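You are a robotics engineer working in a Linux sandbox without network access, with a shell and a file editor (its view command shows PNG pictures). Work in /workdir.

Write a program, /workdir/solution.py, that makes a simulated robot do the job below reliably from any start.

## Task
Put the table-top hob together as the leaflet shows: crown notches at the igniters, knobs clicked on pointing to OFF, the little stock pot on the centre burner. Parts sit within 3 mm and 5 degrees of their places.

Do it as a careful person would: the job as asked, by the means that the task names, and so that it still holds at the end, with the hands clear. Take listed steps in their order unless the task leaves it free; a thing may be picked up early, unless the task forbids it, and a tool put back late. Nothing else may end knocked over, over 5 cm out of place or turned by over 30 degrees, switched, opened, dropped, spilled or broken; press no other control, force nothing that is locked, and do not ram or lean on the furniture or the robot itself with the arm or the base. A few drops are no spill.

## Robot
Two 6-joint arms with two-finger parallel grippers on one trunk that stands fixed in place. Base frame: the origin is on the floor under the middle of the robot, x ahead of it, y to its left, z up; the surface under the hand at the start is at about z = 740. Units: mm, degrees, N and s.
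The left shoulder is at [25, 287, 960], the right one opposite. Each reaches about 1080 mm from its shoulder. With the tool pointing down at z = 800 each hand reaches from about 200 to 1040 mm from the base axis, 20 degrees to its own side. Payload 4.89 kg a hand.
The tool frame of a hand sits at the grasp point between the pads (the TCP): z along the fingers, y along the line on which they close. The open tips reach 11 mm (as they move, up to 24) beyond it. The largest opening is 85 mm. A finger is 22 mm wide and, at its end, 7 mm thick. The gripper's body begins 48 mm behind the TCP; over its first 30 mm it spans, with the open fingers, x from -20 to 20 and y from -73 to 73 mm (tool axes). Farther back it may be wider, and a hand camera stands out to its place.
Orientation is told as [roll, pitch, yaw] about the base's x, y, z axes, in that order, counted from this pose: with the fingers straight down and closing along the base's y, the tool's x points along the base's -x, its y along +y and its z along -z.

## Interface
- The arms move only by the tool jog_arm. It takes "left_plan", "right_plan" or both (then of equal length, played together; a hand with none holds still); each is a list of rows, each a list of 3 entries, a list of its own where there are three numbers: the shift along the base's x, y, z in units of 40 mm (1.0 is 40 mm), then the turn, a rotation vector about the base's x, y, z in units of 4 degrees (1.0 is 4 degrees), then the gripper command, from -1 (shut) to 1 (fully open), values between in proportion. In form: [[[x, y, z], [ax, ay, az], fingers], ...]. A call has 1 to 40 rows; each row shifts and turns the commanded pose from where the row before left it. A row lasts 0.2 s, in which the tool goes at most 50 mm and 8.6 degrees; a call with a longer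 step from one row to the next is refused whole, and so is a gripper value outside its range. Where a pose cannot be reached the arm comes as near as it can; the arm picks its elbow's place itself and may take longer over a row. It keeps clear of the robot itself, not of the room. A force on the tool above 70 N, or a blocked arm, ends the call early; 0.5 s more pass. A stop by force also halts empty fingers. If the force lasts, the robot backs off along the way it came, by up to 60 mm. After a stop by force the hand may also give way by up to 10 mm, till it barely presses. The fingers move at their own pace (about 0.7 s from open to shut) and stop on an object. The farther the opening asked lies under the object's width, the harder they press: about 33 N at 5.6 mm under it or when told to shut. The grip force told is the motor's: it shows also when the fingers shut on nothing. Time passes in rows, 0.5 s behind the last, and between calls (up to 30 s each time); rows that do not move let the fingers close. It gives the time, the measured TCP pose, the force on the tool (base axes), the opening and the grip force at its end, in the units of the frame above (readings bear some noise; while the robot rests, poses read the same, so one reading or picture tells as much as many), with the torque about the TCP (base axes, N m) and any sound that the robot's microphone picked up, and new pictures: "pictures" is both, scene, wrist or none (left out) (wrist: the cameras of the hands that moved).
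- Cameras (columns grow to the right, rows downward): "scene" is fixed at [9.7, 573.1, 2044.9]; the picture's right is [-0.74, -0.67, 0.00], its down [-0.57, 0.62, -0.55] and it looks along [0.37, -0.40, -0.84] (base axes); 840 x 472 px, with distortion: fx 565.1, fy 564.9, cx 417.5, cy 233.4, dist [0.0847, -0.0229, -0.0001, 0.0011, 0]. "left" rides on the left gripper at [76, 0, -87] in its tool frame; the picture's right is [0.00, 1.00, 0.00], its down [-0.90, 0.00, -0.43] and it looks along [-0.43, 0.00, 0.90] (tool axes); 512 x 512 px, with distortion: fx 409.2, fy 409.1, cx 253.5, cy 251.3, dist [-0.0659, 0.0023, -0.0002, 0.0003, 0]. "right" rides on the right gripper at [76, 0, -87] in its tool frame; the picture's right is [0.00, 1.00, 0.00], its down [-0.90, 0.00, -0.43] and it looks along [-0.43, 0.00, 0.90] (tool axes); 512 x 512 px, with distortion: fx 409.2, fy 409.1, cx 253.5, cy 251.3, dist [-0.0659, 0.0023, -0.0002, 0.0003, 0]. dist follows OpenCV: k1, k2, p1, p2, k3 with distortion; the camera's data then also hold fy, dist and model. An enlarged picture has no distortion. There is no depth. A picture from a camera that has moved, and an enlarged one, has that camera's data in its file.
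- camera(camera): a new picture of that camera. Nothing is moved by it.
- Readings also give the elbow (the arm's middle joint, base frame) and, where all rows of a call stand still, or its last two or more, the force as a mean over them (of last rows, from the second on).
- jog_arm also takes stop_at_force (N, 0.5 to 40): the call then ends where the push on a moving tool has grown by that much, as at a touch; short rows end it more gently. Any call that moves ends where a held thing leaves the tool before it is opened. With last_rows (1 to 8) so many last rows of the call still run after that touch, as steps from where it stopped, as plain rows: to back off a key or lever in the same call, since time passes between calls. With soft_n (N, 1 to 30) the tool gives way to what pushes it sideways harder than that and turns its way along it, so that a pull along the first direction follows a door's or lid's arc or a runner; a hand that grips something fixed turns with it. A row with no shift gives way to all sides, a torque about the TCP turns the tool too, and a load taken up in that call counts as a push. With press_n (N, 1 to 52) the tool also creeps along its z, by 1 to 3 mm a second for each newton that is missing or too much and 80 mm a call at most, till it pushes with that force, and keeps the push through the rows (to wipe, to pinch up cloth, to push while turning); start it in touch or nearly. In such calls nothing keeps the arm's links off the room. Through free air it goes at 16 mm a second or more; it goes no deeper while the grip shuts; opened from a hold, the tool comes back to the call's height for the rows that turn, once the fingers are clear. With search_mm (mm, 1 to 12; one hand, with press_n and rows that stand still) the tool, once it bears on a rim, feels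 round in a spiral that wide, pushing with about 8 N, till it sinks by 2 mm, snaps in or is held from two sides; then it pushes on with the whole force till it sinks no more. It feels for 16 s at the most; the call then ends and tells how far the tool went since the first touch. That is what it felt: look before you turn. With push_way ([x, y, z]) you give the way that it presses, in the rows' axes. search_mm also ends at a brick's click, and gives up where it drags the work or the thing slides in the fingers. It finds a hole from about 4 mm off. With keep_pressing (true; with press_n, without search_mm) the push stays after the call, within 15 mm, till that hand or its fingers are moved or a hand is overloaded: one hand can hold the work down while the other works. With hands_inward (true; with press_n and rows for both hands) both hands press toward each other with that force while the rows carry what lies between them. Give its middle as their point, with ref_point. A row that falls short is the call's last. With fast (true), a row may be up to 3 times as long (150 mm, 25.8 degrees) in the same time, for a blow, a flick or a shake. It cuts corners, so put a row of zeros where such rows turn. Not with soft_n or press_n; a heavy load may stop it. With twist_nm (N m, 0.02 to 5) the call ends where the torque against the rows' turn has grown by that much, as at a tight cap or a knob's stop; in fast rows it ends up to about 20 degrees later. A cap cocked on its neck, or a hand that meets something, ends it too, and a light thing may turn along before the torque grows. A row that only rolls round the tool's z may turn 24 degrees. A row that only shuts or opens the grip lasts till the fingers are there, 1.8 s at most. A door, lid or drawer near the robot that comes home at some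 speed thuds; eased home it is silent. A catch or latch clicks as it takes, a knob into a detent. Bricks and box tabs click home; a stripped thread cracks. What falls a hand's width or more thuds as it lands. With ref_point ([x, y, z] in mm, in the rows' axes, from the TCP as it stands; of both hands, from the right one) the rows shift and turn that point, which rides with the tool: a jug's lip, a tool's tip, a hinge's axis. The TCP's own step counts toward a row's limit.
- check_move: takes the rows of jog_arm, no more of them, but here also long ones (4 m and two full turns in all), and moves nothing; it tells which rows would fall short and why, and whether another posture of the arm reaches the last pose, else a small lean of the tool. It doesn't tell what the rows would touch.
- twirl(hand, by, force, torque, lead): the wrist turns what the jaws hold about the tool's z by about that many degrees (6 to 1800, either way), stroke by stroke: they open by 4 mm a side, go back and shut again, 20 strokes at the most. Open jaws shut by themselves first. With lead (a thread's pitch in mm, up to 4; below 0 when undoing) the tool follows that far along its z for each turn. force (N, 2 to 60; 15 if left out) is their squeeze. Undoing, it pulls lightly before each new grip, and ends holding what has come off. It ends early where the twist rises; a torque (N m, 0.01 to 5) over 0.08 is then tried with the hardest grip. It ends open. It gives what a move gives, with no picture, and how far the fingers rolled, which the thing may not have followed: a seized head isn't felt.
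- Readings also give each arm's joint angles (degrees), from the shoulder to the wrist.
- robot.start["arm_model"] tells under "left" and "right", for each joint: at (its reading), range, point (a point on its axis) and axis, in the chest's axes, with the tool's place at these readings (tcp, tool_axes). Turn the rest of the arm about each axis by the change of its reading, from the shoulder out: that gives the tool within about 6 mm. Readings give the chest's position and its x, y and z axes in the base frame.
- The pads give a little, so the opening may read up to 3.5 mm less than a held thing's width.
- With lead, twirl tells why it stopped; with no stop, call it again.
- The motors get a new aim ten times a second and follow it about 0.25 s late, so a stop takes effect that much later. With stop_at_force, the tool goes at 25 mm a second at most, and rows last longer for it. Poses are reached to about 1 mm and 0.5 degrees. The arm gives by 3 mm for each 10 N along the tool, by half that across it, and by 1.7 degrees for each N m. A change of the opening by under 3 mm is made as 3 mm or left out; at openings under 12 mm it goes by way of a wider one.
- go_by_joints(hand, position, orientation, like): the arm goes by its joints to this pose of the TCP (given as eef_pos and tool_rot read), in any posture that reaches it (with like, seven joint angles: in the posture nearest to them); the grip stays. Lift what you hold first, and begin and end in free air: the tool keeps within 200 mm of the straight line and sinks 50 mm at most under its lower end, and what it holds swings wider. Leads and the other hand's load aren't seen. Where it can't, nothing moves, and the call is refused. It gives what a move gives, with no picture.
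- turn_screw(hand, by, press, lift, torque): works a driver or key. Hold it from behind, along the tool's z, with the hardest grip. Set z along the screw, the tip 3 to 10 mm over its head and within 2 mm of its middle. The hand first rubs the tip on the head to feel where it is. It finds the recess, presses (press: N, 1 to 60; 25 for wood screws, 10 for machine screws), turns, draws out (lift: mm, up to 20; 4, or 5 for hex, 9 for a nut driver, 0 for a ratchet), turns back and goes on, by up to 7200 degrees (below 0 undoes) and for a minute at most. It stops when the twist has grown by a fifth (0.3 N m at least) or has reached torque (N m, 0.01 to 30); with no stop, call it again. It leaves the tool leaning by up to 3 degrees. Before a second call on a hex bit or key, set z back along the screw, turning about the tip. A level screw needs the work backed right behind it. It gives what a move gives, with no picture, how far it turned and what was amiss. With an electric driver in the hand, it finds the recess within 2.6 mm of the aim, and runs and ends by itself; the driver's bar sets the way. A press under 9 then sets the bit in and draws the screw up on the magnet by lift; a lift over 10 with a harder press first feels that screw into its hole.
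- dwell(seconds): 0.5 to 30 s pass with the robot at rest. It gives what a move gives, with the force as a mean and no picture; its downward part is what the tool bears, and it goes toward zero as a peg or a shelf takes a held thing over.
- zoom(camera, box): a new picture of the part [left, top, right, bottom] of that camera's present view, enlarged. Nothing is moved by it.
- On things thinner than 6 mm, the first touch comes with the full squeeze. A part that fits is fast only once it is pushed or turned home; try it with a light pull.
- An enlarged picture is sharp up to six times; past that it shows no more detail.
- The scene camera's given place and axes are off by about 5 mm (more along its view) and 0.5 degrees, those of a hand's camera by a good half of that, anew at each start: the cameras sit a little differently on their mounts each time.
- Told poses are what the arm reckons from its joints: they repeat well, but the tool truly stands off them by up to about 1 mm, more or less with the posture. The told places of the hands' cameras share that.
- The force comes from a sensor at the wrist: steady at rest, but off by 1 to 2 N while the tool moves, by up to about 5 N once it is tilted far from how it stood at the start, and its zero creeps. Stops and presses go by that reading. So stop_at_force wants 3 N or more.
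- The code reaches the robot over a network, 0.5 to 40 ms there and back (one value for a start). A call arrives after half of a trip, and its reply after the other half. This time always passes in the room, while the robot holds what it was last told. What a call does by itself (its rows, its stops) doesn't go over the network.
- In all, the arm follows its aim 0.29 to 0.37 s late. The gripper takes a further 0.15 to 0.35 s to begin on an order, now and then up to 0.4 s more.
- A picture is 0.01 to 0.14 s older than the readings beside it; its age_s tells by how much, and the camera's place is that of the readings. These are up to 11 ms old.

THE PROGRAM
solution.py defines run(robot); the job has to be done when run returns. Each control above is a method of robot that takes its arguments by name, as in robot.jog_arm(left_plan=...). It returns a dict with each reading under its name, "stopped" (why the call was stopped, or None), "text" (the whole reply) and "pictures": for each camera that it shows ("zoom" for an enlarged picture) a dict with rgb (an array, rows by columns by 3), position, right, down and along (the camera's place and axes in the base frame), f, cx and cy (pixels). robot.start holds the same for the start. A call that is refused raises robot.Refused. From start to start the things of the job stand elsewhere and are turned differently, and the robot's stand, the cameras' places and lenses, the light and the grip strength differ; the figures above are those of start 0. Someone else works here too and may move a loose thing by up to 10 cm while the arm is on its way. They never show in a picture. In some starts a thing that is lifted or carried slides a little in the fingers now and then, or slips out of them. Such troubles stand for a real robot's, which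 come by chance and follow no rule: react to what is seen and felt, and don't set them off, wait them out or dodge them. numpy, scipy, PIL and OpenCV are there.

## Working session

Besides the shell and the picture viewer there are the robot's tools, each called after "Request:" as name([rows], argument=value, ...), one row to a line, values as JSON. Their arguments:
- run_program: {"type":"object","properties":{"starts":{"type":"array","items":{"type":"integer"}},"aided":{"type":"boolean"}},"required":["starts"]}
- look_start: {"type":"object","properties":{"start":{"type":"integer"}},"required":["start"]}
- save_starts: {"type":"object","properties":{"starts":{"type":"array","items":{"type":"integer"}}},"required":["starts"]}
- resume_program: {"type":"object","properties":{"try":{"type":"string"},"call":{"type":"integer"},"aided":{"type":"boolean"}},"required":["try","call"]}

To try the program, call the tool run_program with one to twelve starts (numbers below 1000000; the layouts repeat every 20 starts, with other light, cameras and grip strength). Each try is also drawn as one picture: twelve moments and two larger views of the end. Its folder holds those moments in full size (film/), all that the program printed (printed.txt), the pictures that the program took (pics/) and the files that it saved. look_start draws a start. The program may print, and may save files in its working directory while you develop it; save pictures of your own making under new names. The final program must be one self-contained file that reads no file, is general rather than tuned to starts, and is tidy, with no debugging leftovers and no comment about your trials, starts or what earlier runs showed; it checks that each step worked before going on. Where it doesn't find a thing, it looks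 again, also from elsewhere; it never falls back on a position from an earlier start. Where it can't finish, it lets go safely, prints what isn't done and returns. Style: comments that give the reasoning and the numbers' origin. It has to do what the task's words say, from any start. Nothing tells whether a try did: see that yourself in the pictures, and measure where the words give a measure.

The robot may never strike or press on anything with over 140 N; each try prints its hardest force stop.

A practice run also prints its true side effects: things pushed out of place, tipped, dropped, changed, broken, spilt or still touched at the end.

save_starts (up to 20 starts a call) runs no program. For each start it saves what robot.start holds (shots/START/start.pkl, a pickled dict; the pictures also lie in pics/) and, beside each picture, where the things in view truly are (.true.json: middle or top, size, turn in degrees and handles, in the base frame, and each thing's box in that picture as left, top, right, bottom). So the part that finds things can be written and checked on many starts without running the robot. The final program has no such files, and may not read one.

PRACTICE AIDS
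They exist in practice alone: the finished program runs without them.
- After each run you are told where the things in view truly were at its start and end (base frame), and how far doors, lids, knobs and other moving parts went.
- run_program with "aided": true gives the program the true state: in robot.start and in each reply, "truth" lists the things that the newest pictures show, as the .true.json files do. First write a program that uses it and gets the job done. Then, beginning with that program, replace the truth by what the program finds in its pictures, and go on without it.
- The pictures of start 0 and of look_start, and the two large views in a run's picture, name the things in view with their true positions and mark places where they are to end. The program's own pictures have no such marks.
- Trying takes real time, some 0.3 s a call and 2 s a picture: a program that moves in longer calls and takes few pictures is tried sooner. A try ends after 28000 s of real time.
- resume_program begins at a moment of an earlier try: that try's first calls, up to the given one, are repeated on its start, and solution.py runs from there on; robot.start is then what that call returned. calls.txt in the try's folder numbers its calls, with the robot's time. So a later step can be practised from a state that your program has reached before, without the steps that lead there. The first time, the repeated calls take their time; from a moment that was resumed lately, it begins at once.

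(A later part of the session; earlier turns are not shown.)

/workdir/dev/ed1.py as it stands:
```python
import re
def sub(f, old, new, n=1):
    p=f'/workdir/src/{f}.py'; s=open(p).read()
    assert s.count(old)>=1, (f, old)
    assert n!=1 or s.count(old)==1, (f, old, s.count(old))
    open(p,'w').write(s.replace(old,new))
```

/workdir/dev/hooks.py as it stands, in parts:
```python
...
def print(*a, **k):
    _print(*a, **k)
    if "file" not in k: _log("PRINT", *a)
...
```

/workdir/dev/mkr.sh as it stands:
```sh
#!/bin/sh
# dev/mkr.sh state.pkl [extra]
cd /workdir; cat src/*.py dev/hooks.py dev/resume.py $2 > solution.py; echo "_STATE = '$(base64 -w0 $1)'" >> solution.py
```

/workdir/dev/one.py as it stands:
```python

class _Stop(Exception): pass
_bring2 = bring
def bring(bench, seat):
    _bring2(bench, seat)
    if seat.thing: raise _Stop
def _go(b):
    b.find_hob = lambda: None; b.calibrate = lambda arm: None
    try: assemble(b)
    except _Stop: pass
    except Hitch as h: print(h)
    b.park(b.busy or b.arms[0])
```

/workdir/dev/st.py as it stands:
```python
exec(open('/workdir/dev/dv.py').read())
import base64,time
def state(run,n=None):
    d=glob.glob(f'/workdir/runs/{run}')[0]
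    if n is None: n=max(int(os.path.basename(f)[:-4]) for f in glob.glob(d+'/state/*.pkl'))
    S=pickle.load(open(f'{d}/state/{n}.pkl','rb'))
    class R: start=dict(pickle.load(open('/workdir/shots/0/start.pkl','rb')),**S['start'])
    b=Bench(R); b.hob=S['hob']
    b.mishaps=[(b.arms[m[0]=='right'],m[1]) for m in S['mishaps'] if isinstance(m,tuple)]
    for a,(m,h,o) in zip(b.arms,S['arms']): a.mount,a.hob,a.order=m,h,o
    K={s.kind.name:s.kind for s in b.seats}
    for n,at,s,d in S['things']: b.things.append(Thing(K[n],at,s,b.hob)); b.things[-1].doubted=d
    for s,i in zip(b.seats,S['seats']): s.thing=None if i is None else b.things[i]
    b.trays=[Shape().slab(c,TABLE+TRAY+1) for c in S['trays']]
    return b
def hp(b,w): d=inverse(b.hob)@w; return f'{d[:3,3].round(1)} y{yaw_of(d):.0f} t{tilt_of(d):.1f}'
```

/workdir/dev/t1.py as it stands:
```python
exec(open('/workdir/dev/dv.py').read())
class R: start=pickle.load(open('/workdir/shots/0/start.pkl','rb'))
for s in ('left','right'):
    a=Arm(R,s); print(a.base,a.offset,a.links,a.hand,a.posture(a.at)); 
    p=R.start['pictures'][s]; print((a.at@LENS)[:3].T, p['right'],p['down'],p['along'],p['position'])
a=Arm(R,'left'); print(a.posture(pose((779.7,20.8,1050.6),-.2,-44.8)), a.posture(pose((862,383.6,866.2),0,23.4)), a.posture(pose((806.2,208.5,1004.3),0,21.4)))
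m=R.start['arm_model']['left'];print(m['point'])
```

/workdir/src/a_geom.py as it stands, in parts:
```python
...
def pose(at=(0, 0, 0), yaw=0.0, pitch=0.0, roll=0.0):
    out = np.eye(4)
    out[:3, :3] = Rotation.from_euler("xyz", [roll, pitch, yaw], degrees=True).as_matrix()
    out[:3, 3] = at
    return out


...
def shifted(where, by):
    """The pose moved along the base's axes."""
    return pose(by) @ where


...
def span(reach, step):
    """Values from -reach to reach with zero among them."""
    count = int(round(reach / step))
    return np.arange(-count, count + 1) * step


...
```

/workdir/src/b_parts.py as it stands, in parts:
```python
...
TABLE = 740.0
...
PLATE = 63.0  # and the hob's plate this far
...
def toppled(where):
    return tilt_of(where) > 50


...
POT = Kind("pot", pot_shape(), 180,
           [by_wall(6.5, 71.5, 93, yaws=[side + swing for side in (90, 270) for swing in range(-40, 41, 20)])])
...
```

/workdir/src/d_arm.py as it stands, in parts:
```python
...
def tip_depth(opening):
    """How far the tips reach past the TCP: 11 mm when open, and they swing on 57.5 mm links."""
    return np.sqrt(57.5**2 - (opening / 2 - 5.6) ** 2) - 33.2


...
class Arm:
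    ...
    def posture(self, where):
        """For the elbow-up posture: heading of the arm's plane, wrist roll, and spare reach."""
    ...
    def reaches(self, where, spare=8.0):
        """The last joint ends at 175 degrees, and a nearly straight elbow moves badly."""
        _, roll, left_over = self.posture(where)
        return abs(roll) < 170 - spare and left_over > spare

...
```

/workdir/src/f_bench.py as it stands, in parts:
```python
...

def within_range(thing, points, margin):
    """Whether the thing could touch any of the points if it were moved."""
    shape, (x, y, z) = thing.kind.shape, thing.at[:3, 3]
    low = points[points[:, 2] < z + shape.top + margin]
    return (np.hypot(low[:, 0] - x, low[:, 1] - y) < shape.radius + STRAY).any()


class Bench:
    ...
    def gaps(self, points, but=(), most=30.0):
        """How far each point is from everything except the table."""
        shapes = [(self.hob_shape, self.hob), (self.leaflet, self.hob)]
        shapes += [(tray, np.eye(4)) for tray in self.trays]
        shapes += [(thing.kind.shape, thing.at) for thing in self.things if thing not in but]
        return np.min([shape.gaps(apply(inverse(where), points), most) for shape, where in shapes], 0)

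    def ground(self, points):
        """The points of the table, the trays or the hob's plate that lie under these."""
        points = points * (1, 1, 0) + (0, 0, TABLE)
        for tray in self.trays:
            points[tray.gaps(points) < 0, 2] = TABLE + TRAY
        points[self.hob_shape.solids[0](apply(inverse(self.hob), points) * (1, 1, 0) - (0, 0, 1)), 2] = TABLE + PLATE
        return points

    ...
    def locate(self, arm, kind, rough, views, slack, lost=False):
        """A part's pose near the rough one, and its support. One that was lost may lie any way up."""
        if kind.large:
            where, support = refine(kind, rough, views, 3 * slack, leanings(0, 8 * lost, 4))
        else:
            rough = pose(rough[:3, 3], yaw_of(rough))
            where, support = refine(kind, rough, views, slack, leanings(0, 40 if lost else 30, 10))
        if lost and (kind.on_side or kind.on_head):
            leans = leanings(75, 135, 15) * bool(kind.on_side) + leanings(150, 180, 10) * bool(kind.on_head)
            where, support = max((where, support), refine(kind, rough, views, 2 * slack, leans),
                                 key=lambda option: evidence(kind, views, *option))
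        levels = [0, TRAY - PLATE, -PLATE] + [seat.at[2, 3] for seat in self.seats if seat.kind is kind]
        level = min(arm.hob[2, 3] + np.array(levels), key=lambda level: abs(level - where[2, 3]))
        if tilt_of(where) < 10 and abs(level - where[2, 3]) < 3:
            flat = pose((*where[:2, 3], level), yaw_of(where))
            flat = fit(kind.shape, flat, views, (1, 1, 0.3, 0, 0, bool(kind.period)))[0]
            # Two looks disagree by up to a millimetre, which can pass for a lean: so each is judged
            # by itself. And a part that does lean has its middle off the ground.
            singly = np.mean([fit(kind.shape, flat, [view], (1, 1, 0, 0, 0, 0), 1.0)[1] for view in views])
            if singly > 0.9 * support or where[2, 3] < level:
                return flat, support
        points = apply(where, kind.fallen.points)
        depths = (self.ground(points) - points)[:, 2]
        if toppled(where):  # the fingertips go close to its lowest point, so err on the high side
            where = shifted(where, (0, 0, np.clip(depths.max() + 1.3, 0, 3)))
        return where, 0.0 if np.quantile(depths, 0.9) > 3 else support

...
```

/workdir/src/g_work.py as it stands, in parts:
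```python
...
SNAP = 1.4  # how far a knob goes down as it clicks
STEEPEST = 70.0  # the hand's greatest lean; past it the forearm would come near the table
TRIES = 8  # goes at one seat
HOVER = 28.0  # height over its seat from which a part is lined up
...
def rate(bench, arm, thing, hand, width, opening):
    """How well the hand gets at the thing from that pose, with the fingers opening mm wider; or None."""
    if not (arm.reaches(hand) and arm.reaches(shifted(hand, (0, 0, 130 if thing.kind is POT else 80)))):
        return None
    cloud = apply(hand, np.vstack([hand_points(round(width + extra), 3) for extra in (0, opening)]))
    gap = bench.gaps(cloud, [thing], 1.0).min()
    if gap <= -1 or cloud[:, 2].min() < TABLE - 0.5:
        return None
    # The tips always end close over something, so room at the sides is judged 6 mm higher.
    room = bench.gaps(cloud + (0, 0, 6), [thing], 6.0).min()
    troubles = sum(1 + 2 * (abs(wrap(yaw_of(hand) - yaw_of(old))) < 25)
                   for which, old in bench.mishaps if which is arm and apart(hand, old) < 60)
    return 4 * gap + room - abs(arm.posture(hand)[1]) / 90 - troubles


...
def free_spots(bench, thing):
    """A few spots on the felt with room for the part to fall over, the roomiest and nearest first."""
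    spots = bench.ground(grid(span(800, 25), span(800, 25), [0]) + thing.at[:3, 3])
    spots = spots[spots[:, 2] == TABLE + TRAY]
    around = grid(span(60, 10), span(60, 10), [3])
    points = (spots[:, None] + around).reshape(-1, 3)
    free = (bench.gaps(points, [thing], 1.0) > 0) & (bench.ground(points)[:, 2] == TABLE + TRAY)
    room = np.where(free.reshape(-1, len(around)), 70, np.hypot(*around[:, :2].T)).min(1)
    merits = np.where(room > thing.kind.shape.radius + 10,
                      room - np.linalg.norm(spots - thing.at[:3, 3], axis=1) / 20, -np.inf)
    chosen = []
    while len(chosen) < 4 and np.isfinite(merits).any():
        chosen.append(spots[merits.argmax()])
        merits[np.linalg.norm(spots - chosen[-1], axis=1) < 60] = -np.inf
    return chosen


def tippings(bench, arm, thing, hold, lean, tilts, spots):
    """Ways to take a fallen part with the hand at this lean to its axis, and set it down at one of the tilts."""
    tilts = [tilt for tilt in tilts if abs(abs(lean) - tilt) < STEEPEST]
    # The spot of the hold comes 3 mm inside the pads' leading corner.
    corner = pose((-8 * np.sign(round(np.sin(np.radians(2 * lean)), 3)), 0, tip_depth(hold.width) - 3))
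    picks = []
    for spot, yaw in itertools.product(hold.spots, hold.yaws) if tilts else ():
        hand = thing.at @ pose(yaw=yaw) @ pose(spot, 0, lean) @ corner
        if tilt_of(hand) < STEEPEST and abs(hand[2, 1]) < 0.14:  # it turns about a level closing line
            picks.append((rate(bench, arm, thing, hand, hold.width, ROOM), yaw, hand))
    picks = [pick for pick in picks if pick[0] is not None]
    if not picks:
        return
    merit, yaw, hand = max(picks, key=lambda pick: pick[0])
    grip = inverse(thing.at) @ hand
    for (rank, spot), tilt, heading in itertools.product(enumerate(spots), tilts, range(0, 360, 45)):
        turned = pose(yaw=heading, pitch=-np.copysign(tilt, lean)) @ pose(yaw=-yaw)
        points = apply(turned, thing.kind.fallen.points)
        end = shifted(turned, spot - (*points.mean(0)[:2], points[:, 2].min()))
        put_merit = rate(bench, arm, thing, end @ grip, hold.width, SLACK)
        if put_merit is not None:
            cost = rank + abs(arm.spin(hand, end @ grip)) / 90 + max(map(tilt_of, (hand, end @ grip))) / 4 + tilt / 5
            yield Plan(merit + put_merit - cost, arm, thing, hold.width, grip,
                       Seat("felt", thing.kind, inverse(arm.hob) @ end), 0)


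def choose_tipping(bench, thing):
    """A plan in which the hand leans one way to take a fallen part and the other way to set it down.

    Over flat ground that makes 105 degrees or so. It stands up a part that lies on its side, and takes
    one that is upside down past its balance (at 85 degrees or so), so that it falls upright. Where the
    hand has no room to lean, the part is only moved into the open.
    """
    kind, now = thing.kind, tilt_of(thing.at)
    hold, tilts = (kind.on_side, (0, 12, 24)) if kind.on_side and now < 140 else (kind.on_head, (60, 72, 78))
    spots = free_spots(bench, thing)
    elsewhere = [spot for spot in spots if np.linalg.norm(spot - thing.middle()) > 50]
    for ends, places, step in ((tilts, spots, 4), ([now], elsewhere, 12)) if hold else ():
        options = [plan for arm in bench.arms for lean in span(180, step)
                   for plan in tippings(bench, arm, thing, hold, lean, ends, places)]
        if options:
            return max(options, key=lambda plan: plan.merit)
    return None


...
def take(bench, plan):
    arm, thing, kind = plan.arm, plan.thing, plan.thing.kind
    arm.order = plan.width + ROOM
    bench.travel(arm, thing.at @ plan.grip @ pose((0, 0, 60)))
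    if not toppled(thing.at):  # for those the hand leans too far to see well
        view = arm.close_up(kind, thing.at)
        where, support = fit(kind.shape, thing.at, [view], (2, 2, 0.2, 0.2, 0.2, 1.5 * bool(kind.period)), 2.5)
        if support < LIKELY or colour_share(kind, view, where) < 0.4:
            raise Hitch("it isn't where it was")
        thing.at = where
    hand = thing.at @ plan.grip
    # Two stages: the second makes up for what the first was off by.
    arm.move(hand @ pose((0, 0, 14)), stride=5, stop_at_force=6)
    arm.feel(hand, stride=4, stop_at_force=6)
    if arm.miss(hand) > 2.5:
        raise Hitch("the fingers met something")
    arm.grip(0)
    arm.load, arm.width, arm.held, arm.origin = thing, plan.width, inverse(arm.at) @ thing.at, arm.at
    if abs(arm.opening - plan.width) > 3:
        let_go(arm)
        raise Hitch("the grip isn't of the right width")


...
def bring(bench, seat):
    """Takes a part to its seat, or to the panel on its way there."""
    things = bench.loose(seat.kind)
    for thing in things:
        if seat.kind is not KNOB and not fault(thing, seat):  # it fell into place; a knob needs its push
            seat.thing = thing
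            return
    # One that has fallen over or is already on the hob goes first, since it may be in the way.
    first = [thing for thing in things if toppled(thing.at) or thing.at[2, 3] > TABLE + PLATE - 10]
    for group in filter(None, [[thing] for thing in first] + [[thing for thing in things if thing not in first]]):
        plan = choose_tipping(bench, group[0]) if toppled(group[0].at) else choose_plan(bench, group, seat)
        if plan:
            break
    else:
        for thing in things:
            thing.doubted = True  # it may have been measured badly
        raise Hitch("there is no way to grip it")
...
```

Request:
resume_program(try="022_start42", call=293)

```text
start 42: the program ran to its end; ended at 805 s after 113 calls; force stops 0; side effects: none; picture: runs/024_start42/film.png
truly, at the start (base frame, mm): table-top hob middle [605.0, 20.0, 781.0], turned -90.0 degrees; small burner crown middle [645.0, -413.0, 758.0], turned -103.0 degrees; small burner cover middle [745.0, -313.0, 755.0], turned -90.0 degrees; medium burner crown middle [660.0, -313.0, 758.0], turned 140.0 degrees; medium burner cover middle [745.0, -407.0, 755.0], turned -90.0 degrees; big burner crown middle [502.0, 364.0, 758.0], turned 37.0 degrees; ring burner cover middle [663.0, 390.0, 755.0], turned -90.0 degrees; inner burner crown middle [757.0, 435.0, 758.0], turned -90.0 degrees; inner burner cover middle [757.0, 350.0, 755.0], turned -90.0 degrees; side grate middle [875.0, 217.0, 771.0], turned -90.0 degrees; ringed centre grate middle [875.0, -155.0, 771.0], turned -90.0 degrees; side grate middle [875.0, 42.0, 771.0], turned -90.0 degrees; knob bezel middle [710.0, -531.0, 744.0], turned -89.0 degrees; knob bezel middle [646.0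, -515.0, 744.0], turned 177.0 degrees; knob bezel middle [569.0, -543.0, 744.0], turned 27.0 degrees; little stock pot middle [905.0, -397.0, 803.0], turned -100.0 degrees
truly, at the end (base frame, mm): table-top hob middle [605.0, 20.0, 781.0], turned -90.0 degrees; small burner crown middle [638.0, 187.0, 816.0], turned -90.0 degrees; small burner cover middle [745.0, -313.0, 755.0], turned -90.0 degrees; medium burner crown middle [639.0, -147.0, 816.0], turned -90.0 degrees; medium burner cover middle [745.0, -407.0, 755.0], turned -90.0 degrees; big burner crown middle [639.0, 20.0, 816.0], turned -90.0 degrees; ring burner cover middle [639.0, 20.0, 826.0], turned -90.0 degrees; inner burner crown middle [638.0, 20.0, 821.0], turned -105.0 degrees; inner burner cover middle [717.0, -26.0, 809.0], turned 90.0 degrees; side grate middle [875.0, 217.0, 771.0], turned -90.0 degrees; ringed centre grate middle [875.0, -155.0, 771.0], turned -90.0 degrees; side grate middle [875.0, 42.0, 771.0], turned -90.0 degrees; knob bezel middle [710.0, -531.0, 744.0], turned -89.0 degrees; knob bezel middle [646.0, -515.0, 744.0], turned 177.0 degrees; knob bezel middle [569.0, -543.0, 744.0], turned 27.0 degrees; little stock pot middle [905.0, -397.0, 803.0], turned -100.0 degrees
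inner cover: the hand fell short
inner cover: the hand fell short
inner cover: the fingers met something
inner cover: the hand fell short
inner cover: the hand fell short
inner cover: the fingers met something
inner cover: the hand fell short
inner cover: the hand fell short
```

```bash
cd /workdir; grep -v "cand\|refine" runs/024_start42/log.txt | cut -c1-420 | head -50
```

```text
[0 0s] SURVEY [73.  1. 50.] (150.0, 420, 0) ['inner cover']
[9 467s]   FOUND inner cover [ 79.37 -45.36  13.69] y-136.7 t179.8 s0.79
[9 467s] TIP inner cover right [ 79.37 -45.36  13.69] y-136.7 t179.8 hand [ 87.4  -49.96  26.37] y150.1 t47.8 -> [   4.98 -350.85  -36.66] y0.0 t77.9 hand [   5.   -365.16  -30.22] y-89.9 t54.1 merit -17.2 cpu 9.2
[11 490s]   jog right 33 {} [117.76 -78.99  74.64] y148.0 t46.8 F [-1.9, -1.1, -1.2] w 48.8 ['right hand out of reach, approached as far as the arm can: row 32 (row 32: joint 3 at its end (1 is at the shoulder); short by 11.0 mm and 2.0 degrees)']
[12 491s]   jog right 2 {} [117.56 -79.09  74.64] y148.1 t47.2 F [-1.5, -1.1, -1.1] w 48.8 ['right hand out of reach, approached as far as the arm can: row 1 (row 1: joint 3 at its end (1 is at the shoulder); short by 10.0 mm and 2.0 degrees)']
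[13 492s]   jog right 8 {} [119.06 -80.79  77.04] y148.3 t47.0 F [-1.4, -0.9, -1.2] w 48.8 ['right hand out of reach, approached as far as the arm can: row 2 (row 2: joint 3 at its end (1 is at the shoulder); short by 6.0 mm and 0.0 degrees)']
[14 493s]   jog right 8 {} [120.15 -81.39  79.04] y148.2 t46.8 F [-1.7, -0.9, -1.3] w 48.8 ['right hand out of reach, approached as far as the arm can: row 2 (row 2: joint 3 at its end (1 is at the shoulder); short by 6.0 mm and 0.0 degrees)']
[14 493s] PRINT inner cover: the hand fell short
[14 493s] SURVEY [ 79. -45.   8.] (150.0, 420, 0) ['inner cover']
[23 506s]   FOUND inner cover [ 78.63 -46.15  13.05] y56.0 t179.5 s0.78
[23 506s] TIP inner cover right [ 78.63 -46.15  13.05] y56.0 t179.5 hand [ 89.43 -56.99  21.33] y-44.6 t68.1 -> [  -1.08 -346.17  -37.77] y-104.8 t71.9 hand [ -13.73 -346.22  -25.82] y0.1 t40.1 merit -19.8 cpu 13.3
[24 527s]   jog right 28 {} [125.09 -99.38  75.01] y-35.5 t63.9 F [-1.9, -1.7, -2.5] w 48.8 ['right hand out of reach, approached as far as the arm can: row 25 (row 25: joint 3 at its end (1 is at the shoulder); short by 5.0 mm and 3.0 degrees)']
[25 528s]   jog right 5 {} [125.1  -99.47  71.51] y-37.8 t64.9 F [-1.9, -1.6, -1.5] w 48.8 ['right hand out of reach, approached as far as the arm can: row 2 (row 2: joint 3 at its end (1 is at the shoulder); short by 4.0 mm and 2.0 degrees)']
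[26 529s]   jog right 8 {} [ 126.9  -102.47   72.81] y-38.3 t64.9 F [-1.9, -1.3, -2.2] w 48.8 ['right hand out of reach, approached as far as the arm can: row 2 (row 2: joint 3 at its end (1 is at the shoulder); short by 5.0 mm and 0.0 degrees)']
[27 530s]   jog right 8 {} [ 127.4  -105.37   75.  ] y-38.3 t64.8 F [-1.9, -1.2, -2.0] w 48.8 ['right hand out of reach, approached as far as the arm can: row 2 (row 2: joint 3 at its end (1 is at the shoulder); short by 5.0 mm and 0.0 degrees)']
[27 530s] PRINT inner cover: the hand fell short
[27 530s] SURVEY [ 79. -46.   7.] (150.0, 420, 0) ['inner cover']
[36 539s]   FOUND inner cover [ 78.78 -46.07  13.1 ] y62.2 t179.4 s0.78
[36 539s] TIP inner cover left [ 78.78 -46.07  13.1 ] y62.2 t179.4 hand [ 87.95 -36.91  23.52] y45.2 t59.4 -> [  -2.56 -346.69  -36.79] y-15.1 t78.0 hand [ -15.34 -346.68  -26.14] y-0.1 t42.0 merit -22.6 cpu 15.2
[39 568s]   jog left 6 {'stop_at_force': 10} [124.76  -0.23  54.63] y45.4 t59.5 F [-0.3, -0.5, 0.3] w 49.3 []
[40 572s]   jog left 13 {'stop_at_force': 6} [ 97.05 -27.82  30.12] y44.7 t59.2 F [-0.4, -0.1, 0.4] w 49.3 []
[41 573s]   jog left 7 {'stop_at_force': 6} [ 92.86 -32.53  28.2 ] y45.4 t59.8 F [-1.0, -1.3, 3.6] w 49.3 ["stopped in row 6 (left hand): the force on the tool changed by as much as was asked; the commanded pose now lies on the row's line, as far along as the tool got"]
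[42 576s] PRINT inner cover: the fingers met something
[42 576s] SURVEY [ 79. -46.   8.] (150.0, 420, 0) ['inner cover']
[52 592s]   FOUND inner cover [ 78.61 -46.12  13.  ] y-151.3 t179.7 s0.70
[52 592s] TIP inner cover right [ 78.61 -46.12  13.  ] y-151.3 t179.7 hand [ 86.66 -50.81  25.63] y150.2 t48.1 -> [   4.22 -351.61  -36.66] y120.0 t77.9 hand [   4.23 -365.92  -30.22] y-89.9 t54.1 merit -23.4 cpu 15.7
[53 614s]   jog right 17 {} [121.25 -79.1   80.25] y147.0 t44.9 F [-1.6, -1.2, -1.2] w 48.8 ['right hand out of reach, approached as far as the arm can: row 15 (row 15: joint 3 at its end (1 is at the shoulder); short by 9.0 mm and 3.0 degrees)']
[54 615s]   jog right 5 {} [121.35 -77.89  76.85] y147.6 t45.4 F [-1.7, -1.1, -1.1] w 48.8 ['right hand out of reach, approached as far as the arm can: row 2 (row 2: joint 3 at its end (1 is at the shoulder); short by 5.0 mm and 1.0 degrees)']
[55 616s]   jog right 8 {} [121.95 -79.69  78.85] y147.6 t45.4 F [-1.8, -0.9, -1.0] w 48.8 ['right hand out of reach, approached as far as the arm can: row 2 (row 2: joint 3 at its end (1 is at the shoulder); short by 6.0 mm and 0.0 degrees)']
[56 617s]   jog right 8 {} [123.75 -81.39  81.55] y147.5 t45.1 F [-1.6, -0.7, -1.3] w 48.8 ['right hand out of reach, approached as far as the arm can: row 2 (row 2: joint 3 at its end (1 is at the shoulder); short by 6.0 mm and 0.0 degrees)']
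[56 617s] PRINT inner cover: the hand fell short
[56 617s] SURVEY [ 79. -46.   7.] (150.0, 420, 0) ['inner cover']
[65 630s]   FOUND inner cover [ 78.91 -46.    13.02] y-60.3 t179.6 s0.79
[65 630s] TIP inner cover right [ 78.91 -46.    13.02] y-60.3 t179.6 hand [ 89.71 -56.83  21.3 ] y-44.7 t68.1 -> [  -0.81 -346.02  -37.77] y135.2 t71.9 hand [ -13.45 -346.07  -25.82] y0.1 t40.1 merit -29.0 cpu 16.9
[66 654s]   jog right 27 {} [ 125.79 -100.98   77.11] y-35.2 t63.5 F [-2.3, -1.9, -2.1] w 48.8 ['right hand out of reach, approached as far as the arm can: row 24 (row 24: joint 3 at its end (1 is at the shoulder); short by 5.0 mm and 3.0 degrees)']
[67 656s]   jog right 5 {} [ 124.8  -100.37   72.51] y-38.2 t64.9 F [-1.5, -1.3, -1.7] w 48.8 ['right hand out of reach, approached as far as the arm can: row 2 (row 2: joint 3 at its end (1 is at the shoulder); short by 4.0 mm and 2.0 degrees)']
[68 656s]   jog right 8 {} [ 126.4  -103.17   74.51] y-38.4 t64.8 F [-1.8, -1.2, -2.1] w 48.8 ['right hand out of reach, approached as far as the arm can: row 2 (row 2: joint 3 at its end (1 is at the shoulder); short by 5.0 mm and 0.0 degrees)']
[69 658s]   jog right 8 {} [ 128.3  -106.07   75.6 ] y-38.6 t64.7 F [-2.2, -1.6, -2.2] w 48.8 ['right hand out of reach, approached as far as the arm can: row 2 (row 2: joint 3 at its end (1 is at the shoulder); short by 5.0 mm and 0.0 degrees)']
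[69 658s] PRINT inner cover: the hand fell short
[69 658s] SURVEY [ 79. -46.   7.] (150.0, 420, 0) ['inner cover']
[78 667s]   FOUND inner cover [ 78.9  -45.97  13.04] y-46.2 t179.6 s0.77
[78 667s] TIP inner cover left [ 78.9  -45.97  13.04] y-46.2 t179.6 hand [ 88.1  -36.78  23.42] y45.2 t59.6 -> [  -2.45 -346.59  -36.79] y-135.1 t78.0 hand [ -15.23 -346.57  -26.14] y-0.1 t42.0 merit -28.9 cpu 17.1
[81 698s]   jog left 7 {'stop_at_force': 10} [124.76   0.57  54.84] y45.1 t59.5 F [0.1, -0.9, 0.2] w 49.3 []
[82 701s]   jog left 13 {'stop_at_force': 6} [ 97.35 -28.93  30.62] y45.1 t59.5 F [0.0, 0.0, 0.8] w 49.3 []
[83 703s]   jog left 7 {'stop_at_force': 6} [ 93.16 -31.93  27.91] y45.1 t59.7 F [0.2, -0.7, -0.1] w 49.3 ["stopped in row 5 (left hand): the force on the tool changed by as much as was asked; the commanded pose now lies on the row's line, as far along as the tool got"]
[84 705s] PRINT inner cover: the fingers met something
[84 705s] SURVEY [ 79. -46.   7.] (150.0, 420, 0) ['inner cover']
[94 722s]   FOUND inner cover [ 78.87 -46.1   13.11] y72.2 t179.4 s0.76
[94 722s] TIP inner cover right [ 78.87 -46.1   13.11] y72.2 t179.4 hand [ 86.88 -50.86  25.73] y150.4 t48.1 -> [   4.48 -351.59  -36.66] y0.0 t77.9 hand [   4.49 -365.9   -30.22] y-89.9 t54.1 merit -30.7 cpu 17.9
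[95 745s]   jog right 17 {} [122.25 -78.79  79.65] y147.8 t44.9 F [-2.0, -0.8, -1.2] w 48.8 ['right hand out of reach, approached as far as the arm can: row 15 (row 15: joint 3 at its end (1 is at the shoulder); short by 9.0 mm and 3.0 degrees)']
```

```bash
cd /workdir && cat > /tmp/t3.py <<'EOF'
exec(open('/workdir/dev/st.py').read())
b=state('022_start42',293); a=b.arms[1]
for p,y,t in (((117.76,-78.99,74.64),148,-46.8),((125.09,-99.38,75.01),-35.5,63.9),((127.4,-105.37,75),-38.3,64.8)):
    print(a.posture(b.hob@pose(p,y,t)))
print(a.links,a.hand,a.offset,a.base)
EOF
python3 /tmp/t3.py; grep -c . runs/024_start42/calls.txt; tail -3 runs/024_start42/calls.txt | cut -c1-300
```

```text
(np.float64(8.867862564404764), np.float64(149.19538268826966), np.float64(5.5188556126012145))
(np.float64(5.1731564291906444), np.float64(-20.897780340878736), np.float64(-30.897890808799957))
(np.float64(4.19542648024064), np.float64(-21.505637360944533), np.float64(-24.65010830943254))
[425.   392.01  99.95] 242.00028168986145 133.85211999999999 [  60.  -419.9  960.1]
406
404 796.7 s jog_arm
405 797.7 s jog_arm
406 804.8 s jog_arm
```

```bash
cd /workdir && cat > /tmp/ed6.py <<'EOF'
exec(open('/workdir/dev/ed1.py').read())
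f='g_work'
sub(f, '''    if not (arm.reaches(hand) and arm.reaches(shifted(hand, (0, 0, 130 if thing.kind is POT else 80)))):
        return None
''', '''    way = [hand, shifted(hand, (0, 0, 130 if thing.kind is POT else 80)), shifted(hand @ APPROACH, (0, 0, 20))]
    if not all(arm.reaches(where, 25 if toppled(thing.at) else 8) for where in way):
        return None
''')
sub(f, "thing.at @ plan.grip @ pose((0, 0, 60))", "thing.at @ plan.grip @ APPROACH")
sub(f, "STEEPEST = 70.0", "APPROACH = pose((0, 0, 60))  # from here the camera takes a last look at a part\nSTEEPEST = 70.0")
sub(f, '''Where the
    hand has no room to lean, the part is only moved into the open.''', '''From the
    hob, or where else the hand has no room to lean, the part is first only moved into the open.''')
sub(f, '''    for ends, places, step in ((tilts, spots, 4), ([now], elsewhere, 12)) if hold else ():
''', '''    for ends, places, step in [(tilts, spots, 4), ([now], elsewhere, 12)][thing.on_hob():] if hold else ():
''')
sub(f, "if toppled(thing.at) or thing.at[2, 3] > TABLE + PLATE - 10]", "if toppled(thing.at) or thing.on_hob()]")
sub(f, "TRIES = 8 ", "TRIES = 10 ")
sub('f_bench', '''

def within_range''', '''
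    def on_hob(self):
        return bool(self.at[2, 3] > TABLE + PLATE - 10)


def within_range''')
EOF
python3 /tmp/ed6.py; OMP_NUM_THREADS=1 python3 /tmp/t1.py; sh dev/mkr.sh runs/022_start42/state/293.pkl dev/one.py
```

```text
[734 1367s]   refine knob [730, 734] [ -95.97 -312.37  -62.78] y150.1 t0.1 -> [ -92.77 -312.85  -63.21] y157.9 t3.6 s0.22
   [-105.9 -303.8  -38. ] y158 t90.1 0.56 155
   [-105.9 -303.7  -37.8] y-30 t90.1 0.54 143
  t 8.320101261138916
   ('right', '[ -85.3 -315.2  -27.5] y-33 t38.4', '->', '[218.5  -5.3 -49.9] y-75 t12.0', '[218.5 -10.9 -24.8] y90 t40.0', np.float64(5.174955935162114)) 7.111937046051025
[300 467s]   refine inner cover [296, 300] [ 78.01 -46.89  15.95] y0.1 t0.2 -> [ 81.06 -42.89   7.69] y0.9 t29.0 s0.34
   [ 79.5 -45.7  13.8] y-168 t179.8 0.79 247
   [ 79.5 -45.7  13.8] y115 t179.6 0.78 242
  t 0.6081857681274414
   ('right', '[ 79.5 -45.6  27. ] y0 t0.2', '->', '[   5.2 -345.7  -43. ] y-121 t179.7', '[   5.2 -345.7  -29.8] y0 t0.3', np.float64(-19.314704363703477)) 5.684158563613892
[459 786s]   refine small cover [457, 459] [ 67.98 -24.78   1.27] y0.2 t0.2 -> [ 76.26 -31.    -3.31] y0.2 t9.2 s0.58
   [ 76.1 -29.5  14.3] y75 t177.7 0.68 208
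   [ 76.1 -29.4  14.3] y-28 t177.6 0.66 196
  t 0.6577575206756592
   ('right', '[ 80.2 -27.9  27.2] y16 t10.7', '->', '[  77.4 -354.4  -41.6] y-50 t177.6', '[  82.  -354.4  -28.7] y0 t9.6', np.float64(-19.453251828643303)) 4.983359336853027
```

Request:
resume_program(try="022_start42", call=293)

```text
start 42: the program ran to its end; ended at 717 s after 111 calls; force stops 0; side effects: none; picture: runs/025_start42/film.png
truly, at the start (base frame, mm): table-top hob middle [605.0, 20.0, 781.0], turned -90.0 degrees; small burner crown middle [645.0, -413.0, 758.0], turned -103.0 degrees; small burner cover middle [745.0, -313.0, 755.0], turned -90.0 degrees; medium burner crown middle [660.0, -313.0, 758.0], turned 140.0 degrees; medium burner cover middle [745.0, -407.0, 755.0], turned -90.0 degrees; big burner crown middle [502.0, 364.0, 758.0], turned 37.0 degrees; ring burner cover middle [663.0, 390.0, 755.0], turned -90.0 degrees; inner burner crown middle [757.0, 435.0, 758.0], turned -90.0 degrees; inner burner cover middle [757.0, 350.0, 755.0], turned -90.0 degrees; side grate middle [875.0, 217.0, 771.0], turned -90.0 degrees; ringed centre grate middle [875.0, -155.0, 771.0], turned -90.0 degrees; side grate middle [875.0, 42.0, 771.0], turned -90.0 degrees; knob bezel middle [710.0, -531.0, 744.0], turned -89.0 degrees; knob bezel middle [646.0, -515.0, 744.0], turned 177.0 degrees; knob bezel middle [569.0, -543.0, 744.0], turned 27.0 degrees; little stock pot middle [905.0, -397.0, 803.0], turned -100.0 degrees
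truly, at the end (base frame, mm): table-top hob middle [605.0, 20.0, 781.0], turned -90.0 degrees; small burner crown middle [638.0, 187.0, 816.0], turned -90.0 degrees; small burner cover middle [745.0, -313.0, 755.0], turned -90.0 degrees; medium burner crown middle [639.0, -147.0, 816.0], turned -90.0 degrees; medium burner cover middle [745.0, -407.0, 755.0], turned -90.0 degrees; big burner crown middle [639.0, 20.0, 816.0], turned -90.0 degrees; ring burner cover middle [639.0, 20.0, 826.0], turned -90.0 degrees; inner burner crown middle [638.0, 20.0, 821.0], turned -105.0 degrees; inner burner cover middle [638.0, 20.0, 831.0], turned 77.0 degrees; side grate middle [875.0, 217.0, 771.0], turned -90.0 degrees; ringed centre grate middle [875.0, -155.0, 771.0], turned -90.0 degrees; side grate middle [875.0, 42.0, 771.0], turned -90.0 degrees; knob bezel middle [710.0, -531.0, 744.0], turned -89.0 degrees; knob bezel middle [646.0, -515.0, 744.0], turned 177.0 degrees; knob bezel middle [569.0, -543.0, 744.0], turned 27.0 degrees; little stock pot middle [905.0, -397.0, 803.0], turned -100.0 degrees
inner cover: the grip isn't of the right width
inner cover: stopped in row 9 (left hand): the force on the tool changed by as much as was asked; the commanded pose now lies on the row's line, as far along as the tool got
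```

```bash
cd /workdir; grep -v "cand\|refine" runs/025_start42/log.txt | cut -c1-220 | head -60
```

```text
[0 0s] SURVEY [73.  1. 50.] (150.0, 420, 0) ['inner cover']
[9 467s]   FOUND inner cover [ 79.42 -45.38  13.45] y-115.4 t179.7 s0.79
[9 467s] TIP inner cover right [ 79.42 -45.38  13.45] y-115.4 t179.7 hand [ 79.36 -45.35  26.66] y0.1 t0.3 -> [   5.06 -345.38  -43.05] y-124.1 t179.8 hand [   5.11 -345.41  -29.84] y0.1 t0.2 merit -19.3 cpu 6.3
[12 487s]   jog right 5 {'stop_at_force': 10} [ 78.88 -45.88  87.25] y-0.2 t0.6 F [-0.5, -0.7, -0.4] w 48.8 []
[13 490s]   jog right 13 {'stop_at_force': 6} [ 79.46 -44.78  40.35] y0.3 t0.3 F [0.0, -0.4, 0.0] w 48.8 []
[14 492s]   jog right 7 {'stop_at_force': 6} [ 79.19 -46.15  26.25] y0.3 t0.3 F [0.1, -0.6, 0.1] w 48.8 []
[15 494s]   jog right 2 {} [ 80.08 -45.76  30.75] y0.3 t0.6 F [-1.0, -0.3, 8.7] w 20.9 []
[16 496s]   jog right 2 {} [ 80.08 -45.76  30.75] y0.3 t0.5 F [-0.2, -0.5, -0.1] w 27.3 []
[19 501s] PRINT inner cover: the grip isn't of the right width
[19 501s] SURVEY [ 79. -45.   8.] (150.0, 420, 0) ['inner cover']
[28 510s]   FOUND inner cover [ 78.91 -46.02  13.07] y75.5 t179.5 s0.75
[28 510s] TIP inner cover left [ 78.91 -46.02  13.07] y75.5 t179.5 hand [ 78.87 -46.13  26.29] y0.1 t0.5 -> [203.49  28.14 -43.09] y-60.6 t179.7 hand [203.57  28.14 -29.88] y-0.1 t0.3 merit -23.5 cpu 7.1
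[31 530s]   jog left 5 {'stop_at_force': 10} [ 79.08 -46.58  86.95] y-0.0 t0.7 F [-0.1, 1.0, 0.7] w 49.3 []
[32 534s]   jog left 13 {'stop_at_force': 6} [ 79.36 -46.38  39.75] y-0.0 t0.7 F [-0.5, 1.1, 1.1] w 49.3 []
[33 536s]   jog left 7 {'stop_at_force': 6} [ 78.69 -46.15  26.15] y-0.0 t0.3 F [-0.1, 1.0, 1.1] w 49.3 []
[34 537s]   jog left 2 {} [ 78.69 -46.15  26.35] y0.2 t0.3 F [-0.3, 1.2, 1.4] w 38.1 []
[36 542s]   jog left 15 {'stop_at_force': 10} [203.77  29.69  17.44] y0.2 t0.7 F [-0.1, 0.4, 2.1] w 38.1 ["stopped in row 9 (left hand): the force on the tool changed by as much as was asked; the commanded pose now lies 
[37 545s]   jog left 9 {'stop_at_force': 30} [203.42  29.12  45.54] y0.2 t0.7 F [0.5, 0.5, -0.2] w 38.1 []
[39 551s]   jog left 13 {'stop_at_force': 4} [ 78.99 -45.75  26.45] y0.3 t0.6 F [-0.1, 0.6, 0.1] w 38.1 []
[40 552s]   jog left 2 {} [ 78.99 -45.75  26.45] y0.3 t0.6 F [-0.1, 0.5, 0.6] w 44.4 []
[42 556s] PRINT inner cover: stopped in row 9 (left hand): the force on the tool changed by as much as was asked; the commanded pose now lies on the row's line, as far along as the tool got
[42 556s] SURVEY [ 79. -46.   8.] (150.0, 420, 0) ['inner cover']
[52 572s]   FOUND inner cover [ 79.32 -45.63  13.03] y66.3 t179.6 s0.78
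[52 572s] TIP inner cover right [ 79.32 -45.63  13.03] y66.3 t179.6 hand [ 79.28 -45.71  26.24] y165.1 t0.4 -> [   4.93 -345.61  -43.08] y-71.5 t179.9 hand [   4.91 -345.59  -29.86] y90.1 t0.1 merit -26.2 cpu 6.1
[54 585s]   jog right 5 {'stop_at_force': 10} [ 79.28 -45.68  86.75] y165.1 t0.2 F [-0.3, -0.4, 0.2] w 49.3 []
[55 588s]   jog right 13 {'stop_at_force': 6} [ 78.76 -45.68  39.25] y164.6 t0.7 F [-0.5, -0.4, 0.1] w 49.3 []
[56 590s]   jog right 7 {'stop_at_force': 6} [ 78.89 -45.65  26.05] y165.1 t0.7 F [-0.3, 0.0, -0.3] w 49.3 []
[57 592s]   jog right 2 {} [ 78.89 -45.55  26.15] y165.5 t0.4 F [-0.2, -0.5, -0.1] w 37.6 []
[59 601s]   jog right 19 {'stop_at_force': 10} [   5.27 -345.18  -14.85] y90.4 t0.1 F [-0.8, -0.3, -0.6] w 37.6 []
[60 604s]   jog right 13 {'stop_at_force': 4} [   4.99 -345.25  -28.45] y90.4 t0.1 F [-0.5, -0.5, 0.4] w 37.6 ["stopped in row 11 (right hand): the force on the tool changed by as much as was asked; the commanded pose no
[61 605s]   jog right 2 {} [   4.89 -345.15  -28.45] y90.4 t0.4 F [-0.4, -0.3, 0.2] w 43.6 []
[62 607s] SURVEY [   5. -346.  -47.] (150.0, 420, 0) ['inner cover']
[71 618s]   FOUND inner cover [   4.78 -345.87  -41.57] y62.5 t179.3 s0.64
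[71 618s] TIP inner cover right [   4.78 -345.87  -41.57] y62.5 t179.3 hand [   1.47 -358.39  -31.13] y-105.0 t59.3 -> [  -0.7  -345.89  -36.65] y-164.8 t77.9 hand [ -13.5  -345.93  -26.03] y0.0 t42.1 merit -14.0 cpu 9.2
[73 638s]   jog right 18 {'stop_at_force': 10} [ -12.25 -407.04   -0.32] y-104.7 t59.4 F [-0.3, -2.0, -3.2] w 49.3 []
[74 641s]   jog right 13 {'stop_at_force': 6} [  -1.37 -370.57  -24.42] y-105.1 t59.3 F [-0.2, -2.2, -3.9] w 49.3 []
[75 643s]   jog right 7 {'stop_at_force': 6} [   0.92 -358.25  -31.09] y-105.1 t59.3 F [-0.5, -2.1, -3.8] w 49.3 []
[76 645s]   jog right 2 {} [   1.42 -358.15  -30.99] y-105.1 t59.3 F [-0.4, -2.4, -4.3] w 37.6 []
[78 652s]   jog right 5 {'stop_at_force': 10} [ -14.03 -345.82  -11.29] y0.1 t42.5 F [0.5, -0.9, -0.7] w 37.6 []
[79 655s]   jog right 13 {'stop_at_force': 4} [ -13.51 -345.69  -26.19] y0.1 t42.5 F [0.5, -0.9, 0.5] w 37.6 ["stopped in row 11 (right hand): the force on the tool changed by as much as was asked; the commanded pose now
[80 657s]   jog right 2 {} [ -13.51 -345.69  -26.09] y0.1 t42.0 F [0.4, -1.1, -0.2] w 43.6 []
[81 659s] SURVEY [   5. -346.  -35.] (150.0, 420, 0) ['inner cover']
[90 668s]   FOUND inner cover [ -13.76 -346.22  -55.2 ] y0.1 t0.2 s0.69
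[90 668s] PLAN inner cover -> inner cover right [ -13.76 -346.22  -55.2 ] y0.1 t0.2 grip [ 0.    0.   28.72] y0.0 t0.0 turn 15 merit 14.2 cpu 0.9
[92 676s]   fit take [92] [ -13.2  -345.7   -55.08] y0.1 t0.2 d [0.57 0.51 0.11] [-0.  -0.1  0. ] s0.66
[93 679s]   jog right 13 {'stop_at_force': 6} [ -13.34 -344.82  -11.98] y-0.0 t0.3 F [-0.3, -0.5, 0.3] w 49.3 []
[94 681s]   jog right 7 {'stop_at_force': 6} [ -12.71 -346.09  -26.79] y-0.0 t0.3 F [-0.4, -0.3, -0.3] w 49.3 []
[95 682s]   jog right 2 {} [ -12.71 -346.09  -26.69] y-0.0 t0.3 F [-0.1, -0.3, -0.1] w 37.6 []
[97 684s]   fit <genexpr> [97] [ -13.9  -345.79  -24.71] y0.1 t0.2 d [-0.06 -0.16 -0.03] [-0. -0. -0.] s0.67
[97 684s]   fit <genexpr> [97] [ -14.58 -345.72  -23.92] y0.1 t1.2 d [ 0.27 -0.09 -0.24] [ 0.4  1.2 -0. ] s0.72
[97 684s]   held [ -0.59   0.11 -28.43] y0.1 t0.2 moved [-0.05 -0.16 -0.03] [ 0.  0. -0.]
[97 684s]   route [array([ -14., -346.,  -25.]), array([  80., -289.,  -25.]), array([ 80.,   5., -25.]), array([18.,  5., 50.])]
[99 693s]   fit <genexpr> [99] [18.75  5.01 50.09] y15.0 t0.4 d [-0.13  0.26 -0.14] [-0.  0. -0.] s0.71
[99 693s]   fit <genexpr> [99] [18.14  4.95 50.79] y15.0 t1.2 d [-0.73  0.36  1.57] [ 0.7  1.2 -0. ] s0.73
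[99 693s]   held [ -0.72   0.37 -28.56] y0.1 t0.2 moved [-0.13  0.26 -0.14] [-0.  0. -0.]
[100 693s]   fit sight_seat [100] [-0.    0.35 22.25] y0.0 t0.0 d [-0.    0.35  0.25] [ 0. -0.  0.] s0.67
[102 695s]   jog right 5 {'stop_at_force': 6} [ 0.73  0.12 69.92] y14.9 t0.3 F [-0.2, -0.4, -0.9] w 37.6 []
[103 697s]   jog right 5 {'stop_at_force': 6} [ 0.64  0.24 62.62] y14.9 t0.3 F [-0.3, -0.3, -0.6] w 37.6 []
[103 697s]   goal [ 0.84  0.12 50.81] y14.9 t0.2 now off [-0.18  0.15 11.81] [ 0.2 -0.  -0. ]
[104 700s]   jog right 11 {'stop_at_force': 4} [ 0.97  0.07 50.22] y14.9 t0.2 F [-0.4, -0.4, -0.1] w 37.6 ["stopped in row 11 (right hand): the force on the tool changed by as much as was asked; the commanded pose now li
```

```bash
cd /workdir && cat > /tmp/ed7.py <<'EOF'
exec(open('/workdir/dev/ed1.py').read())
f='g_work'
sub(f, '''    # The spot of the hold comes 3 mm inside the pads' leading corner.
    corner = pose((-8 * np.sign(round(np.sin(np.radians(2 * lean)), 3)), 0, tip_depth(hold.width) - 3))
''', '''    # The pads' leading corner reaches 4.2 mm past the spot of the hold, along the part's axis.
    sin, cos = np.sin(np.radians(lean)).round(3), np.cos(np.radians(lean))
    inset = 4.2 / (abs(sin) + abs(cos))
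    corner = pose(((inset - 11) * np.sign(sin * cos), 0, tip_depth(hold.width) - inset))
''')
sub(f, "span(60, 10), [3])", "span(60, 10), [7])")
sub(f, "bench.gaps(points, [thing], 1.0) > 0) & (bench.ground", "bench.gaps(points, [thing], 6.0) > 5) & (bench.ground")
sub('f_bench', '''        depths = (self.ground(points) - points)[:, 2]
        if toppled(where):  # the fingertips go close to its lowest point, so err on the high side
            where = shifted(where, (0, 0, np.clip(depths.max() + 1.3, 0, 3)))
''', '''        depths = (self.ground(points) - points)[:, 2] + arm.hob[2, 3] - TABLE - PLATE
        if toppled(where) and abs(depths.max() + 1.3) < 3:  # it lies on its dome or ribs, just clear of its edges
            where = shifted(where, (0, 0, depths.max() + 1.3))
''')
EOF
python3 /tmp/ed7.py; OMP_NUM_THREADS=1 python3 /tmp/t1.py; sh dev/mkr.sh runs/022_start48/state/727.pkl dev/one.py
```

```text
[734 1367s]   refine knob [730, 734] [ -95.97 -312.37  -62.78] y150.1 t0.1 -> [ -92.77 -312.85  -63.21] y157.9 t3.6 s0.22
   [-105.9 -303.8  -38. ] y158 t90.1 0.56 155
   [-105.9 -303.7  -37.8] y-30 t90.1 0.54 143
  t 8.5523362159729
   ('right', '[ -85.3 -315.2  -27.5] y-33 t38.4', '->', '[218.5  -5.3 -49.9] y-75 t12.0', '[218.5 -10.9 -24.8] y90 t40.0', np.float64(5.174959544071378)) 7.5315163135528564
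[300 467s]   refine inner cover [296, 300] [ 78.01 -46.89  15.95] y0.1 t0.2 -> [ 81.06 -42.89   7.69] y0.9 t29.0 s0.34
   [ 79.5 -45.7  13. ] y-168 t179.8 0.79 247
   [ 79.5 -45.7  13.1] y115 t179.6 0.78 242
  t 0.564971923828125
   ('right', '[ 79.5 -45.6  25.1] y0 t0.2', '->', '[   5.2 -345.7  -43. ] y-121 t179.7', '[   5.2 -345.7  -31. ] y0 t0.3', np.float64(-25.070044420480684)) 5.306774854660034
[459 786s]   refine small cover [457, 459] [ 67.98 -24.78   1.27] y0.2 t0.2 -> [ 76.26 -31.    -3.31] y0.2 t9.2 s0.58
   [ 76.1 -29.5  14.3] y75 t177.7 0.68 208
   [ 76.1 -29.4  14.3] y-28 t177.6 0.66 196
  t 0.5915451049804688
   ('right', '[ 79.7 -28.   26.6] y16 t10.7', '->', '[  77.4 -354.4  -41.6] y-50 t177.6', '[  81.5 -354.4  -29.4] y0 t9.6', np.float64(-22.00247294901278)) 4.7215752601623535
```

Request:
resume_program(try="022_start48", call=727)

```text
start 48: the program ran to its end; ended at 1513 s after 50 calls; force stops 0; side effects: none; picture: runs/026_start48/film.png
truly, at the start (base frame, mm): table-top hob middle [555.0, -30.0, 781.0], turned -90.0 degrees; small burner crown middle [610.0, -457.0, 758.0], turned -20.0 degrees; small burner cover middle [695.0, -363.0, 755.0], turned -90.0 degrees; medium burner crown middle [610.0, -363.0, 758.0], turned 140.0 degrees; medium burner cover middle [695.0, -457.0, 755.0], turned -90.0 degrees; big burner crown middle [441.0, 315.0, 758.0], turned -130.0 degrees; ring burner cover middle [613.0, 340.0, 755.0], turned -90.0 degrees; inner burner crown middle [707.0, 385.0, 758.0], turned -90.0 degrees; inner burner cover middle [707.0, 300.0, 755.0], turned -90.0 degrees; side grate middle [863.0, 251.0, 767.0], turned 170.0 degrees; ringed centre grate middle [825.0, -205.0, 771.0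], turned -90.0 degrees; side grate middle [825.0, -8.0, 771.0], turned -90.0 degrees; knob bezel middle [455.0, -481.0, 753.0], turned -6.0 degrees; knob bezel middle [649.0, -569.0, 744.0], turned 180.0 degrees; knob bezel middle [469.0, -572.0, 744.0], turned -87.0 degrees; little stock pot middle [853.0, -441.0, 803.0], turned -98.0 degrees
truly, at the end (base frame, mm): table-top hob middle [555.0, -30.0, 781.0], turned -90.0 degrees; big burner crown middle [589.0, -30.0, 816.0], turned -91.0 degrees; ring burner cover middle [588.0, -30.0, 826.0], turned -89.0 degrees; inner burner cover middle [588.0, -30.0, 831.0], turned -90.0 degrees; side grate middle [587.0, -198.0, 825.0], turned 90.0 degrees; ringed centre grate middle [589.0, -30.0, 825.0], turned -90.0 degrees; side grate middle [588.0, 137.0, 825.0], turned -90.0 degrees; knob bezel middle [443.0, -197.0, 807.0], turned -73.0 degrees; brass control knob middle [443.0, -197.0, 827.0], turned -89.0 degrees
right knob: stopped in row 29 (right hand): the held thing left the tool; the commanded pose is now the measured one
```

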